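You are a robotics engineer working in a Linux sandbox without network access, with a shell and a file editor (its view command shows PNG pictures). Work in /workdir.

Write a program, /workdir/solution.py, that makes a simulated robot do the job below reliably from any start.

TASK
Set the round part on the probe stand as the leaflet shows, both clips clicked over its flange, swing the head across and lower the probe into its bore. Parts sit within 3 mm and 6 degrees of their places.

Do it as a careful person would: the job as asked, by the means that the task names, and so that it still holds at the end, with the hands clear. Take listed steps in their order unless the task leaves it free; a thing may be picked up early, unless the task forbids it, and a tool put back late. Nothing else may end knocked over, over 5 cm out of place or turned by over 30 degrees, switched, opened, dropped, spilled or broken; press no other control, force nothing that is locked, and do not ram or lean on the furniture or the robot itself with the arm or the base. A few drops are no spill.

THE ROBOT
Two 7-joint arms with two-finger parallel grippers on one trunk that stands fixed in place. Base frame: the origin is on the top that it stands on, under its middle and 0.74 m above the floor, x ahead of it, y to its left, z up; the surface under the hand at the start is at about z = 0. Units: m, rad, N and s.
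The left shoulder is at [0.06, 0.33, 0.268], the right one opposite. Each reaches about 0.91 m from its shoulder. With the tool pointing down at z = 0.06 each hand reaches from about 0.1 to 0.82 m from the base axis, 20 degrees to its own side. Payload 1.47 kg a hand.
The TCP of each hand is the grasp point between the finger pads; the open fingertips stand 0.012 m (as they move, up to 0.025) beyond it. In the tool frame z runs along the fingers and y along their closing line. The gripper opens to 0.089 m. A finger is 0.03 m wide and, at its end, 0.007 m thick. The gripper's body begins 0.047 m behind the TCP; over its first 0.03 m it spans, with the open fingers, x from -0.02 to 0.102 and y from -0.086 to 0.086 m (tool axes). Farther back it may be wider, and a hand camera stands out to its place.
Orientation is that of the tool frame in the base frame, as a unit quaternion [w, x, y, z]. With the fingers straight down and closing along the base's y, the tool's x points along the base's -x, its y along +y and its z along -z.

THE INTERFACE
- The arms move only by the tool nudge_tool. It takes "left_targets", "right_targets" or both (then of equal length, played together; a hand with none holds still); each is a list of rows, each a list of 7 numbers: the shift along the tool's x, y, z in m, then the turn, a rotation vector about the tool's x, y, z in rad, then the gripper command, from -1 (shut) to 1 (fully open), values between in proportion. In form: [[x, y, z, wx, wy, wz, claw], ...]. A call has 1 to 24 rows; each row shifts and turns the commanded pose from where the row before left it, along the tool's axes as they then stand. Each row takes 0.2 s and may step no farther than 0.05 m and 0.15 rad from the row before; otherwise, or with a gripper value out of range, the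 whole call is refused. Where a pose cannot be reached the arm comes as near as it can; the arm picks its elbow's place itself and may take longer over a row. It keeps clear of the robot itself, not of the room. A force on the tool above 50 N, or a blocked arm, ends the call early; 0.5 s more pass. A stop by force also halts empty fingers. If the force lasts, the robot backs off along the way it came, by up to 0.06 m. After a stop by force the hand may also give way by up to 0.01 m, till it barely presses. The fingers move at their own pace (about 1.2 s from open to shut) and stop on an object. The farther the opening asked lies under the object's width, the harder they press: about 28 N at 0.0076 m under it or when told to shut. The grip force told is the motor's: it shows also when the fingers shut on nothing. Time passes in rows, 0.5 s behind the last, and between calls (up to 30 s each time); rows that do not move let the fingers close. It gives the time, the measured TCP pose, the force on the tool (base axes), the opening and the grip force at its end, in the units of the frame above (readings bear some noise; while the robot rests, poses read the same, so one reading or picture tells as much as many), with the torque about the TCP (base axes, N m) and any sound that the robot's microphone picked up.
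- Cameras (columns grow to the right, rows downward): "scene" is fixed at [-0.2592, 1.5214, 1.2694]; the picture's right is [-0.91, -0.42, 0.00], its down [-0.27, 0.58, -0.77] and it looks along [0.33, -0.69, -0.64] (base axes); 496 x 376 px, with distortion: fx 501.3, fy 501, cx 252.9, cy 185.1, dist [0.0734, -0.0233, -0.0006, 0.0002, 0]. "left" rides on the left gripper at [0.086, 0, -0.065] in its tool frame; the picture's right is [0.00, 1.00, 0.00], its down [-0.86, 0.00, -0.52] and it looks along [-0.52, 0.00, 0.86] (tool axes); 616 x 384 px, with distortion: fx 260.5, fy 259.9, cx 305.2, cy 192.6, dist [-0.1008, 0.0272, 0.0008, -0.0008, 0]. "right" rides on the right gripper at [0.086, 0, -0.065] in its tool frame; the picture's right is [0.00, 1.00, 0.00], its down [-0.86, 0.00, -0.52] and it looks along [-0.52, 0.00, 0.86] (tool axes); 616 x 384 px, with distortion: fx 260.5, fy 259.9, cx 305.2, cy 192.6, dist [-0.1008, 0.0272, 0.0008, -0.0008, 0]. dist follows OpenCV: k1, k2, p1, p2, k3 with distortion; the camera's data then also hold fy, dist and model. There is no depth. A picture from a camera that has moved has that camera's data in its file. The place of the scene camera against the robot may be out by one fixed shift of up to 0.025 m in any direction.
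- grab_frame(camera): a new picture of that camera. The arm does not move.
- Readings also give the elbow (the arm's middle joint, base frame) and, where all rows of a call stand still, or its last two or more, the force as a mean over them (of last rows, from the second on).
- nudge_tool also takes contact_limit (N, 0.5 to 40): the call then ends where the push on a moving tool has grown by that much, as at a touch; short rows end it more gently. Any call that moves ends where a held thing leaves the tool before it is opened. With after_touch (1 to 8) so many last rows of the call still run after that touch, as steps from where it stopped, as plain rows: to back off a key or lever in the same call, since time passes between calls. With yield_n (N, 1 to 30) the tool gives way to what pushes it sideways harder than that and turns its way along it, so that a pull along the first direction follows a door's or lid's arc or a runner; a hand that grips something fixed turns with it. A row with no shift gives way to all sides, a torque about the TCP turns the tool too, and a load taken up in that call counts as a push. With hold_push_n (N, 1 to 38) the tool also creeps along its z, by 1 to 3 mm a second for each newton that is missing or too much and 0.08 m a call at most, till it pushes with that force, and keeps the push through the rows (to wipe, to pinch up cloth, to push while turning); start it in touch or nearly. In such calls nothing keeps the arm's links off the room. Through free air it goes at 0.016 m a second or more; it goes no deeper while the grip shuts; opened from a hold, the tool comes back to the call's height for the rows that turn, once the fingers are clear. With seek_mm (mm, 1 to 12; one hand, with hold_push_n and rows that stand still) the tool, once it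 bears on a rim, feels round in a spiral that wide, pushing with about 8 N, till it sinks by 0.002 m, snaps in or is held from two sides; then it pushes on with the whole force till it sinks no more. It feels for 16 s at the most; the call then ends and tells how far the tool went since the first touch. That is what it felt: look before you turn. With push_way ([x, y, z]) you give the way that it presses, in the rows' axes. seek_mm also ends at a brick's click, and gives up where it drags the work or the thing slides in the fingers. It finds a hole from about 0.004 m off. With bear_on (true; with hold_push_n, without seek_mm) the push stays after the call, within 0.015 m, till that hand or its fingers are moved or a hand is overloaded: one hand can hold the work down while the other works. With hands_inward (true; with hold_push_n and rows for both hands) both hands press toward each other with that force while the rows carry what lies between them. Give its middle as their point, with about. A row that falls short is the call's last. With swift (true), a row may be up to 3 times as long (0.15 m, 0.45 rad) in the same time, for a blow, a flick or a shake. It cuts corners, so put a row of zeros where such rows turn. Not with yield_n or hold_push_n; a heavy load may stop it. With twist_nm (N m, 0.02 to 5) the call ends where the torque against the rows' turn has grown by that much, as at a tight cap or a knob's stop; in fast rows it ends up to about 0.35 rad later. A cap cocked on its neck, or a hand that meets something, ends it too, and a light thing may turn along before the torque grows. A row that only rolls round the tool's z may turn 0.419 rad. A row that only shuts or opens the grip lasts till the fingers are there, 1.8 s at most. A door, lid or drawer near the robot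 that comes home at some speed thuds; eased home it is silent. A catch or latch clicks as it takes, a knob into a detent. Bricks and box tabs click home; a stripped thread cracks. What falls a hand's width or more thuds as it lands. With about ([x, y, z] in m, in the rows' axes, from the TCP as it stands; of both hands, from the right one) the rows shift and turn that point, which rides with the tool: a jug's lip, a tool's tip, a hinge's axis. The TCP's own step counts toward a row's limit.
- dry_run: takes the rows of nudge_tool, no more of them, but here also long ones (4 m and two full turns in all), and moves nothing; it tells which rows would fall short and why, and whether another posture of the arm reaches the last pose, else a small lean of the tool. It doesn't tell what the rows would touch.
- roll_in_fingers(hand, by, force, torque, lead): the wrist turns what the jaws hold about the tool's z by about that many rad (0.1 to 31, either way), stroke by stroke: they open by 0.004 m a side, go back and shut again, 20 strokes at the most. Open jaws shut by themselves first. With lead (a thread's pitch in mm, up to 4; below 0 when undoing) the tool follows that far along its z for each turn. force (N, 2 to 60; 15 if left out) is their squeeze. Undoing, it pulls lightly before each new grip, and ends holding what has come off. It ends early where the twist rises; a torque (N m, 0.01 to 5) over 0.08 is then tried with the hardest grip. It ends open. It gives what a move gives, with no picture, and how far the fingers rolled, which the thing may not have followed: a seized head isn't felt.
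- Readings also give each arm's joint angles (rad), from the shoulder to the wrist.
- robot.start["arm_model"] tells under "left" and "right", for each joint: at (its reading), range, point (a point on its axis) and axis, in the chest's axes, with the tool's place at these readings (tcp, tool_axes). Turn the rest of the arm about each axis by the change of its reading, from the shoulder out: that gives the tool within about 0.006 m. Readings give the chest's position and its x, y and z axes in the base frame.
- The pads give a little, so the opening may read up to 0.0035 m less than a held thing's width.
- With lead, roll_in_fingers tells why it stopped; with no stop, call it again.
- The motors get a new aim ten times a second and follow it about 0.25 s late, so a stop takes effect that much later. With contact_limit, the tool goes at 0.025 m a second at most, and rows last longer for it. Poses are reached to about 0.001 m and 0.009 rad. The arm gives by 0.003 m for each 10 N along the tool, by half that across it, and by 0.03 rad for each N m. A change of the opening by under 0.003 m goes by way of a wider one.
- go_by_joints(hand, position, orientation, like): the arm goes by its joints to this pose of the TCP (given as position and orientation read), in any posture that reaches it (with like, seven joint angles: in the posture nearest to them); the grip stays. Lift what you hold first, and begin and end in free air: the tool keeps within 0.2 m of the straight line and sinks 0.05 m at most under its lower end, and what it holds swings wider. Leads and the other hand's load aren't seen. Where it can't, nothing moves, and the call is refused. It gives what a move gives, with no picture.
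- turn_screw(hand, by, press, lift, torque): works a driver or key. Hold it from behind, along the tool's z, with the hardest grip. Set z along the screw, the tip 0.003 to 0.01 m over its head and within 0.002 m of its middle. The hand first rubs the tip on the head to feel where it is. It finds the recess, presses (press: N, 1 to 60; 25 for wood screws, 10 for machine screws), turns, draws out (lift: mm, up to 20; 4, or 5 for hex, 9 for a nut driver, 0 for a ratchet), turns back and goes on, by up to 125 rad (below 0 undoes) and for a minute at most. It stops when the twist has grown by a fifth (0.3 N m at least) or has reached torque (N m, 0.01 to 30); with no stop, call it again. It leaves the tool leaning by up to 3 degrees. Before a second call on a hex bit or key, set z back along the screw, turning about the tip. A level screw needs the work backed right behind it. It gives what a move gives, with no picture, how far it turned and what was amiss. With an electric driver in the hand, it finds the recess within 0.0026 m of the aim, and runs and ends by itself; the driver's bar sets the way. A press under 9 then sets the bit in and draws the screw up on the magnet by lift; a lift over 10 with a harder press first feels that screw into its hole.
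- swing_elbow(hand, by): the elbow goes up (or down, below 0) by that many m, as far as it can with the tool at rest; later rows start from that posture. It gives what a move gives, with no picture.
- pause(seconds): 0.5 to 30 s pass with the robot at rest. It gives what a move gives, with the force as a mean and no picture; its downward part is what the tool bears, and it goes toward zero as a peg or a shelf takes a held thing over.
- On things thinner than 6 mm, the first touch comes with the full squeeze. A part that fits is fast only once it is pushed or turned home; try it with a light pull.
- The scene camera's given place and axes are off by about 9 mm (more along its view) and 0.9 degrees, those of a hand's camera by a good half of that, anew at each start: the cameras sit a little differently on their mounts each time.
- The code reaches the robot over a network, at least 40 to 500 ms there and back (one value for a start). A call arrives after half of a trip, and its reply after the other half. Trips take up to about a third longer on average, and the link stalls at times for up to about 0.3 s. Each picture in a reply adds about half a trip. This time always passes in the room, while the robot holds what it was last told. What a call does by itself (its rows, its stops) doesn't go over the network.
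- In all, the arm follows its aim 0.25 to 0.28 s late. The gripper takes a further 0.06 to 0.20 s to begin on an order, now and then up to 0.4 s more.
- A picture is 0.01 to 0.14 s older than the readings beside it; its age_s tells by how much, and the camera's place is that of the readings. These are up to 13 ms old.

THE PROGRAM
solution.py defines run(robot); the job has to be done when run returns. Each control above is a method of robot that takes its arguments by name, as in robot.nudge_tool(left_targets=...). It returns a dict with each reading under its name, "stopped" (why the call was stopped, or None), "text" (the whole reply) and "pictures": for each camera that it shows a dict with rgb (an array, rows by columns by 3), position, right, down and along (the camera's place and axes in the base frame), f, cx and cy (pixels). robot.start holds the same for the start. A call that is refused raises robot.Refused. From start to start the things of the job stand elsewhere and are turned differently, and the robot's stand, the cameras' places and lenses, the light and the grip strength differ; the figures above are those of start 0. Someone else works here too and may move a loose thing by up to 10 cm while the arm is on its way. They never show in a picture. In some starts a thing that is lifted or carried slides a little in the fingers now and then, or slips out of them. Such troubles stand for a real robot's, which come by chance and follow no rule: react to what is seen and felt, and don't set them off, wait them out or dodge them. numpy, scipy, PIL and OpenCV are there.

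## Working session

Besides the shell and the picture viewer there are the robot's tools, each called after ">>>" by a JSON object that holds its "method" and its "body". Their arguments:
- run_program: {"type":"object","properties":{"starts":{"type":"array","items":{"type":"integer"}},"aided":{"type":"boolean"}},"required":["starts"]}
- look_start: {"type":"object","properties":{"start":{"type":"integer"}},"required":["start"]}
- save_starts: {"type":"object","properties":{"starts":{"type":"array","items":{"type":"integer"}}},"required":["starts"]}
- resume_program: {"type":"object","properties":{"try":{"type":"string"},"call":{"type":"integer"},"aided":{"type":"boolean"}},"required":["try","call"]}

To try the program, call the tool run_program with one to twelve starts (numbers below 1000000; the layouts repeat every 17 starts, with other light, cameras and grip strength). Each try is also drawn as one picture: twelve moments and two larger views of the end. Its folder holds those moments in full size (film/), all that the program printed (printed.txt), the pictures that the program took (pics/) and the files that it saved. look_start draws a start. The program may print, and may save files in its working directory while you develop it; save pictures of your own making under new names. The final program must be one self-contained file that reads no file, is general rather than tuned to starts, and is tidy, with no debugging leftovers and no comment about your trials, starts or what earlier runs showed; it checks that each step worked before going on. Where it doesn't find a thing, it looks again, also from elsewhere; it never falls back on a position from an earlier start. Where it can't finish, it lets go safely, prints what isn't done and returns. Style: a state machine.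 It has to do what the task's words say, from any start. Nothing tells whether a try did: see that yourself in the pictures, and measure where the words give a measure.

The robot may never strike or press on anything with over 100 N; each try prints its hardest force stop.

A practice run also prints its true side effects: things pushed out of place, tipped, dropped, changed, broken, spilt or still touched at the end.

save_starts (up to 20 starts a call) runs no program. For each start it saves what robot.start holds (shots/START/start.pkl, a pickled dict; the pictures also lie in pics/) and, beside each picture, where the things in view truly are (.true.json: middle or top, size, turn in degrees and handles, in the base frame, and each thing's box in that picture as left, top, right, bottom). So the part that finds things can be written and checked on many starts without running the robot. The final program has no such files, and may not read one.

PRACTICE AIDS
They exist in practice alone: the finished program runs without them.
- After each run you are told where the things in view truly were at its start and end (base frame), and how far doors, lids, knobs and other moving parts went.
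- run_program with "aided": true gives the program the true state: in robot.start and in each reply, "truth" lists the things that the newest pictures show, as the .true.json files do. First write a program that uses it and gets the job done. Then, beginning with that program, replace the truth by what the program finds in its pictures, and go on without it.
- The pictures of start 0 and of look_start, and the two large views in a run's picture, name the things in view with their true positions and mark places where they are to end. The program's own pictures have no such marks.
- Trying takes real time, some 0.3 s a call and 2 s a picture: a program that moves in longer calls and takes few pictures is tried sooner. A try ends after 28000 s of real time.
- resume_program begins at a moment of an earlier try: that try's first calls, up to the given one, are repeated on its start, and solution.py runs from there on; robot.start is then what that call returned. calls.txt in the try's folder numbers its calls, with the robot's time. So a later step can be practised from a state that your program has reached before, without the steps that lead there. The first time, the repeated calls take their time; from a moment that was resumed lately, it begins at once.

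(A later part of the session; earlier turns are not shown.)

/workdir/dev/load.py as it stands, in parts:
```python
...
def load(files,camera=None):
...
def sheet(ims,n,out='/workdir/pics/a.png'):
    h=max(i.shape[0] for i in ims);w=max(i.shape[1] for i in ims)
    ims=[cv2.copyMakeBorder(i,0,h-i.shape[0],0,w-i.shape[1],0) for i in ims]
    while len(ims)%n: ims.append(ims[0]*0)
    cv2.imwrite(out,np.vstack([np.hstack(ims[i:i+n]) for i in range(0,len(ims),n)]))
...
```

```bash
cd /workdir && cut -c1-400 runs/017_start4/log.txt | grep -v PIC
```

```text
1 t1.2 nudge_tool -> [ 68.2 730.1 359.9] F [0.2, -0.4, -0.3] gap 88.9 0.1
2 t2.3 nudge2 [  0.    0.  -20.1] c1.00  -> [ 68.4 730.2 380.5] F [-0.6, 0.2, 0.4] gap 88.9 0.0
3 t6.6 go_by_joints -> [ 68.5 730.2 380.2] F [0.7, -0.1, 0.3] gap 88.9 0.1
# plan the glass insert glass insert q1.00 mid [ 92.1 659.2   6.1] tilt 1.5 axis -123 x 19/1 (np.float64(4.04), 'lean', [2, 0], array([ 0. ,  0. , 29.3])) 0.6
4 t9.4 nudge1 [0. 0. 0.] c0.35  -> [ 68.5 730.2 380.2] F [1.4, 0.1, -0.5] gap 60.3 0.0
5 t11.5 go_by_joints -> [ 91.5 658.9  73.4] F [0.0, 0.8, 0.4] gap 60.3 0.0 [-1.5 -0.2 -0.   2.8  0.   0.5  2.8]
7 t14.9 nudge11 [ 1.2  0.1 45. ] c0.35 {'contact_limit': 4} -> [ 92.1 658.5  28.3] F [0.8, -0.2, 0.1] gap 60.3 0.1
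8 t16.6 nudge1 [0. 0. 0.] c-1.00  -> [ 92.1 658.5  28.2] F [1.3, -0.7, 0.4] gap 0.0 23.1
10 t18.9 nudge7 [ -1.2  -0.1 -45. ] c-1.00  -> [ 91.6 659.1  72.8] F [-1.0, -0.1, -0.7] gap 0.0 22.4
12 t20.8 go_by_joints -> [264.  517.3 108.8] F [0.1, 0.2, 0.1] gap 0.0 23.1 [-1.4 -0.6  0.7  2.8  0.5  0.9  2.8]
14 t23.1 nudge6 [-0. -0. 37.] c-1.00  -> [264.1 517.5  71.7] F [-0.6, 0.1, -0.7] gap 0.0 22.7
# seat tcp [264.  517.4  63.8]
15 t25.1 nudge7 [-0. -0. 11.] c-1.00 {'contact_limit': 4} -> [264.2 517.1  61. ] F [0.2, 0.8, 0.5] gap 0.0 22.8
16 t27.3 nudge8 [-0. -0.  3.] c-1.00 {'contact_limit': 10} -> [264.  518.   59.2] F [0.2, -0.3, 3.3] gap 0.0 22.4
17 t29.2 nudge1 [0. 0. 0.] c0.31  -> [263.5 518.   54.6] F [2.1, 4.1, -9.6] gap 57.1 0.0
18 t31.5 nudge8 [  0.   0. -45.] c0.31  -> [263.6 517.5 102.7] F [1.2, -0.6, -0.1] gap 57.5 0.2
# plan centring pin 1 centring pin q1.00 mid [343.7 245.5  17.9] tilt 1.6 axis 110 x 113/-2 (np.float64(1.26), 'lean', [19, 20], array([16.2,  0. , 41.7])) 3.6
20 t36.8 nudge1 [0. 0. 0.] c-0.55  -> [263.6 517.5 102.5] F [0.5, 0.2, -0.6] gap 20.4 0.1
21 t45.9 go_by_joints -> [235.9 579.  289.3] F [-0.9, 0.2, -0.3] gap 20.4 0.1 [-1.6 -0.9  0.6  2.5  0.2  1.3  2.7]
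22 t48.0 go_by_joints -> [512.2 520.2 434.4] F [0.4, -0.6, -0.7] gap 20.4 0.0 [-0.7 -0.6  0.4  2.4  1.4  0.2  2.2]
23 t50.2 go_by_joints -> [376.5 386.3 249.4] F [-0.2, -0.4, 0.1] gap 20.4 0.1 [ 0.1 -0.3  0.2  2.4  2.5 -0.9  1.8]
24 t51.6 go_by_joints -> [343.6 246.9  88.8] F [0.2, -0.5, 0.4] gap 20.4 0.0 [ 0.5  0.1  0.2  2.5  2.5 -0.7  2.1]
26 t54.8 nudge10 [14.7  1.1 42.5] c-0.55 {'contact_limit': 4} -> [344.2 247.1  44.3] F [-0.1, 0.6, -1.2] gap 20.4 0.0
27 t56.0 nudge1 [0. 0. 0.] c-1.00  -> [344.1 247.2  44.2] F [-0.2, 0.6, -0.5] gap 12.1 28.0
29 t58.5 nudge8 [-14.7  -1.1 -42.5] c-1.00  -> [344.4 247.   89.2] F [0.7, -0.7, -0.5] gap 12.1 27.8
31 t61.6 go_by_joints -> [266.7 528.8 145.6] F [-0.6, 0.2, -0.7] gap 12.1 28.4 [ 0.6 -0.5 -1.1  2.5  2.5 -0.8  0.4]
32 t62.9 go_by_joints -> [301.  517.1 117.1] F [0.6, 0.1, -0.8] gap 12.1 27.8 [ 0.7 -0.6 -1.2  2.5  2.4 -0.6 -0. ]
34 t64.8 nudge5 [10.2  0.  28.2] c-1.00  -> [300.4 517.7  87.4] F [-0.8, -0.2, -0.4] gap 12.1 28.1
# seat tcp [300.6 517.4  72.1]
35 t67.0 nudge11 [ 6.1  0.  16.9] c-1.00 {'contact_limit': 4} -> [300.3 517.6  72.2] F [0.2, 0.7, 0.0] gap 12.1 27.8 stopped in row 8 touch
36 t69.3 nudge8 [1.  0.  2.8] c-1.00 {'contact_limit': 10} -> [300.4 517.7  72.2] F [-2.1, -1.4, 5.9] gap 12.1 27.9
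37 t71.0 nudge1 [0. 0. 0.] c-0.59  -> [300.3 517.6  72.1] F [0.3, 0.1, 0.0] gap 17.5 0.0
38 t73.2 nudge8 [-15.5  -0.  -42.2] c-0.59  -> [300.6 517.1 114.6] F [0.6, 0.7, 0.5] gap 17.5 0.0
# plan centring pin 2 centring pin q1.00 mid [284.9 241.8  18. ] tilt 1.7 axis 37 x -97/1 (np.float64(1.04), 'lean', [2, 0], array([-9. , -0. , 41.4])) 2.5
40 t77.3 nudge1 [0. 0. 0.] c-0.55  -> [300.6 517.  114.4] F [0.7, 0.3, 0.1] gap 22.5 0.1
41 t78.6 go_by_joints -> [283.1 516.8 160.9] F [0.0, 0.9, 0.3] gap 19.7 0.2 [ 0.6 -0.7 -1.   2.5  2.5 -0.8 -0. ]
42 t81.2 go_by_joints -> [277.1 238.5  85.9] F [0.1, 1.6, 0.5] gap 19.7 0.2 [ 2.  -0.5 -1.4  2.6  2.5 -0.8  1.5]
44 t84.7 nudge11 [-1.3  0.3 45. ] c-0.55 {'contact_limit': 4} -> [277.1 238.8  41.4] F [0.8, -0.4, 0.3] gap 19.7 0.0
45 t86.0 nudge1 [0. 0. 0.] c-1.00  -> [277.1 238.8  41.4] F [0.2, -0.2, 0.4] gap 11.9 27.7
47 t88.2 nudge7 [  1.3  -0.3 -45. ] c-1.00  -> [277.  239.   85.9] F [-0.4, 0.6, -0.8] gap 11.9 28.0
49 t90.2 go_by_joints -> [272.6 310.3 136.5] F [0.0, 0.3, -0.7] gap 11.9 27.5 [ 1.6 -0.6 -1.2  2.5  2.6 -1.   0.9]
50 t92.9 go_by_joints -> [232.2 549.2 114. ] F [0.7, 0.1, -0.1] gap 11.9 28.2 [ 0.9 -0.6 -1.4  2.4  2.4 -1.  -0.8]
52 t95.0 nudge6 [-0.9  0.9 30. ] c-1.00  -> [233.6 549.1  84.4] F [0.9, -0.3, -0.6] gap 11.9 27.9
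# seat tcp [232.5 549.   68.9]
53 t96.3 nudge11 [-0.  0. 18.] c-1.00 {'contact_limit': 4} -> [233.7 549.7  80.8] F [0.3, 0.5, 1.2] gap 11.9 28.3 stopped in row 3 touch
54 t101.7 nudge4 [0. 0. 0.] c-1.00 {'hold_push_n': 8, 'seek_mm': 5, 'push_way': [0.0, 0.0, 1.0]} -> [230.8 550.3  68.9] F [0.1, -0.2, 0.4] gap 11.9 28.1 the left tool went since the first touch: [-0.0029, 0.0006, -0.0119] stopped in row 4 (left hand): it sank and bears again, or is held from two sides; the commanded pose is now the measured one
55 t104.0 nudge8 [ 0. -0.  3.] c-1.00 {'contact_limit': 10} -> [230.9 550.4  68.9] F [-1.8, -0.6, 9.4] gap 11.9 27.9
56 t106.0 nudge1 [0. 0. 0.] c-0.59  -> [231.  550.4  68.9] F [0.2, -0.2, -0.2] gap 17.5 0.1
57 t108.0 nudge7 [ -0.7   0.3 -45. ] c-0.59  -> [230.9 550.  110.9] F [-0.5, 0.3, -0.6] gap 17.5 0.0
# plan centring pin 3 centring pin q1.00 mid [231.9 606.6  18.1] tilt 0.5 axis -143 x 20/0 (np.float64(1.12), 'lean', [0, 0], array([-9. ,  0. , 41.4])) 1.0
59 t110.6 nudge1 [0. 0. 0.] c-0.55  -> [230.9 549.9 111.6] F [-0.2, 0.5, 0.8] gap 19.5 0.0
60 t113.4 go_by_joints -> [186.3 635.6 159.6] F [-1.0, -0.7, 0.7] gap 19.5 0.0 [ 0.7 -0.7 -1.4  2.3  2.3 -1.1 -0.8]
61 t115.5 go_by_joints -> [254.  826.1 355.4] F [0.2, 0.0, 0.2] gap 19.5 0.0 [-0.1 -0.6 -0.9  2.4  1.1 -0.1  0. ]
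62 t117.6 go_by_joints -> [187.2 672.7 220.1] F [0.1, 0.7, -0.1] gap 19.5 0.0 [-0.8 -0.5 -0.5  2.5  0.   0.9  0.8]
63 t118.8 go_by_joints -> [231.2 615.3  86.5] F [0.0, 0.7, -0.3] gap 19.5 0.1 [-0.7 -0.2 -0.3  2.7 -0.1  0.6  0.7]
65 t122.1 nudge11 [-0.2 -0.3 45. ] c-0.55 {'contact_limit': 4} -> [231.5 615.8  41.6] F [-0.1, 0.6, 0.6] gap 19.5 0.1
66 t123.6 nudge1 [0. 0. 0.] c-1.00  -> [231.5 615.9  40.7] F [-1.0, -0.2, 0.1] gap 11.8 27.6
68 t125.9 nudge7 [  0.2   0.3 -45. ] c-1.00  -> [231.4 615.5  85.9] F [-1.0, 0.3, -0.1] gap 11.8 28.2
70 t130.7 go_by_joints -> [176.4 582.2 186.9] F [0.3, 0.0, -0.1] gap 11.8 27.4 [-1.1 -0.7 -0.3  2.8  0.1  1.   0.5]
71 go_by_joints REFUSED it found no way there; nothing moved [-0.35 -0.65 -0.62  2.53  1.39 -0.1   0.62]
72 t132.4 go_by_joints -> [279.9 696.6 320.2] F [-0.2, -0.4, -0.2] gap 11.8 27.8 [-0.7 -0.7 -0.5  2.7  0.8  0.5  0.6]
73 t134.1 go_by_joints -> [253.8 772.3 359.5] F [0.8, 0.3, -0.6] gap 11.8 28.3 [-0.4 -0.6 -0.6  2.5  1.4 -0.1  0.6]
74 go_by_joints REFUSED it found no way there; nothing moved [ 0.35 -0.58 -0.94  2.28  2.65 -1.21  0.75]
75 go_by_joints REFUSED it found no way there; nothing moved [-0.   -0.61 -0.78  2.41  2.01 -0.65  0.69]
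76 t135.6 go_by_joints -> [229.  771.  326.8] F [0.2, -0.2, -0.6] gap 11.8 27.8 [-0.2 -0.6 -0.7  2.5  1.7 -0.4  0.7]
77 t136.8 go_by_joints -> [212.8 729.1 279. ] F [-0.4, 0.0, -0.1] gap 11.8 27.4 [-0.  -0.6 -0.8  2.4  2.  -0.6  0.7]
78 t138.4 go_by_joints -> [202.7 550.4 242.7] F [0.1, -0.1, -0.4] gap 11.8 27.9 [ 0.3 -0.6 -0.9  2.3  2.7 -1.2  0.7]
79 t139.8 go_by_joints -> [232.4 485.9 113.9] F [-0.4, -0.7, -0.1] gap 11.8 27.6 [ 0.7 -0.5 -1.2  2.6  2.5 -0.9  0.8]
81 t141.8 nudge6 [-1.8  1.8 30. ] c-1.00  -> [232.4 488.   83.7] F [-1.4, -0.7, -0.6] gap 11.8 28.4
# seat tcp [232.5 485.9  68.9]
82 t143.1 nudge11 [-0. -0. 18.] c-1.00 {'contact_limit': 4} -> [232.4 487.5  79.7] F [-0.4, -0.5, 0.0] gap 11.8 28.3 stopped in row 3 touch
83 t146.4 nudge4 [0. 0. 0.] c-1.00 {'hold_push_n': 8, 'seek_mm': 5, 'push_way': [0.0, 0.0, 1.0]} -> [232.  486.5  68.7] F [-0.5, -0.3, 0.4] gap 11.8 27.5 the left tool went since the first touch: [-0.0004, -0.0011, -0.011] stopped in row 4 (left hand): it sank and bears again, or is held from two sides; the commanded pose is now the measured one
84 t148.7 nudge8 [-0.  0.  3.] c-1.00 {'contact_limit': 10} -> [232.4 486.5  68.7] F [0.0, 1.1, 0.2] gap 11.8 27.7 stopped in row 8 touch
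85 t149.7 nudge1 [0. 0. 0.] c-0.59  -> [232.2 486.5  68.6] F [0.1, 0.3, -0.6] gap 17.7 0.0
86 t152.0 nudge8 [ -0.1  -0.  -45. ] c-0.59  -> [232.1 486.6 112.7] F [-0.2, 0.3, 0.8] gap 17.7 0.0
# plan the round part round part q1.00 mid [118.4 517.8  11.2] tilt 0.3 axis -54 x -49/-0 (np.float64(1.32), 'lean', [0, 0], array([ 0. ,  0. , 37.2])) 1.4
88 t155.0 nudge1 [0. 0. 0.] c0.00  -> [231.9 486.5 113. ] F [-0.1, 0.6, -0.3] gap 45.1 0.2
89 t157.1 go_by_joints -> [118.1 518.   81. ] F [0.1, 0.2, -0.1] gap 45.1 0.0 [ 0.2 -0.6 -1.2  2.8  2.4 -0.8 -0.4]
91 t160.3 nudge10 [-0.1 -0.2 45. ] c0.00 {'contact_limit': 4} -> [118.3 517.4  37.4] F [1.1, 0.4, 0.1] gap 45.1 0.1
92 t161.6 nudge1 [0. 0. 0.] c-1.00  -> [118.3 517.7  36.6] F [0.3, 0.2, 0.0] gap 37.5 27.8
94 t163.8 nudge7 [  0.1   0.2 -45. ] c-1.00  -> [118.3 517.5  82.5] F [0.4, 0.5, -1.5] gap 37.5 28.2
96 t165.7 go_by_joints -> [205.3 517.6 136.2] F [0.2, 0.1, -0.8] gap 37.5 27.9 [ 0.7 -0.6 -1.3  2.5  2.5 -1.  -0.2]
97 t166.8 go_by_joints -> [264.9 517.6 130.3] F [0.7, 0.9, -1.3] gap 37.5 27.6 [ 1.  -0.5 -1.4  2.4  2.5 -0.9 -0. ]
99 t168.7 nudge5 [-0.  0. 26.] c-1.00  -> [264.2 517.5 104.2] F [0.9, 0.5, -0.6] gap 37.5 28.3
# seat tcp [264.1 517.4  85.7]
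100 t171.7 nudge12 [-0.  0. 22.] c-1.00 {'contact_limit': 4} -> [263.9 517.2  82.3] F [0.1, -0.2, -0.7] gap 37.5 28.3
101 t173.8 nudge7 [-0.  0.  3.] c-1.00 {'contact_limit': 10} -> [264.3 517.1  79.7] F [0.4, 0.5, -1.2] gap 37.5 28.2
102 t174.8 nudge1 [0. 0. 0.] c-0.04  -> [264.3 517.1  79.6] F [0.1, 0.6, -0.3] gap 43.0 0.0
103 t177.1 nudge8 [  0.  -0. -45.] c-0.04  -> [263.9 517.2 124.3] F [0.8, 1.0, -0.2] gap 43.0 0.0
# SAVE w4b
```

```bash
cd /workdir && cat > dev/show.py <<'E'
import sys; exec(open('/workdir/dev/load.py').read())
run=sys.argv[1]; n=int(sys.argv[2]); ims=[]
for k in sys.argv[3:]:
    d=pickle.load(open(f'/workdir/runs/{run}/v{int(k):03d}.pkl','rb')); im=cv2.imdecode(d['pic']['rgb'],1); cv2.putText(im,k,(5,20),0,0.7,(0,0,255),2); ims.append(im)
sheet(ims,n)
E
python dev/show.py 017_start4 3 0 5 6 7 8 9 13 18 19 21 23 24
```

```text
(no output)
```

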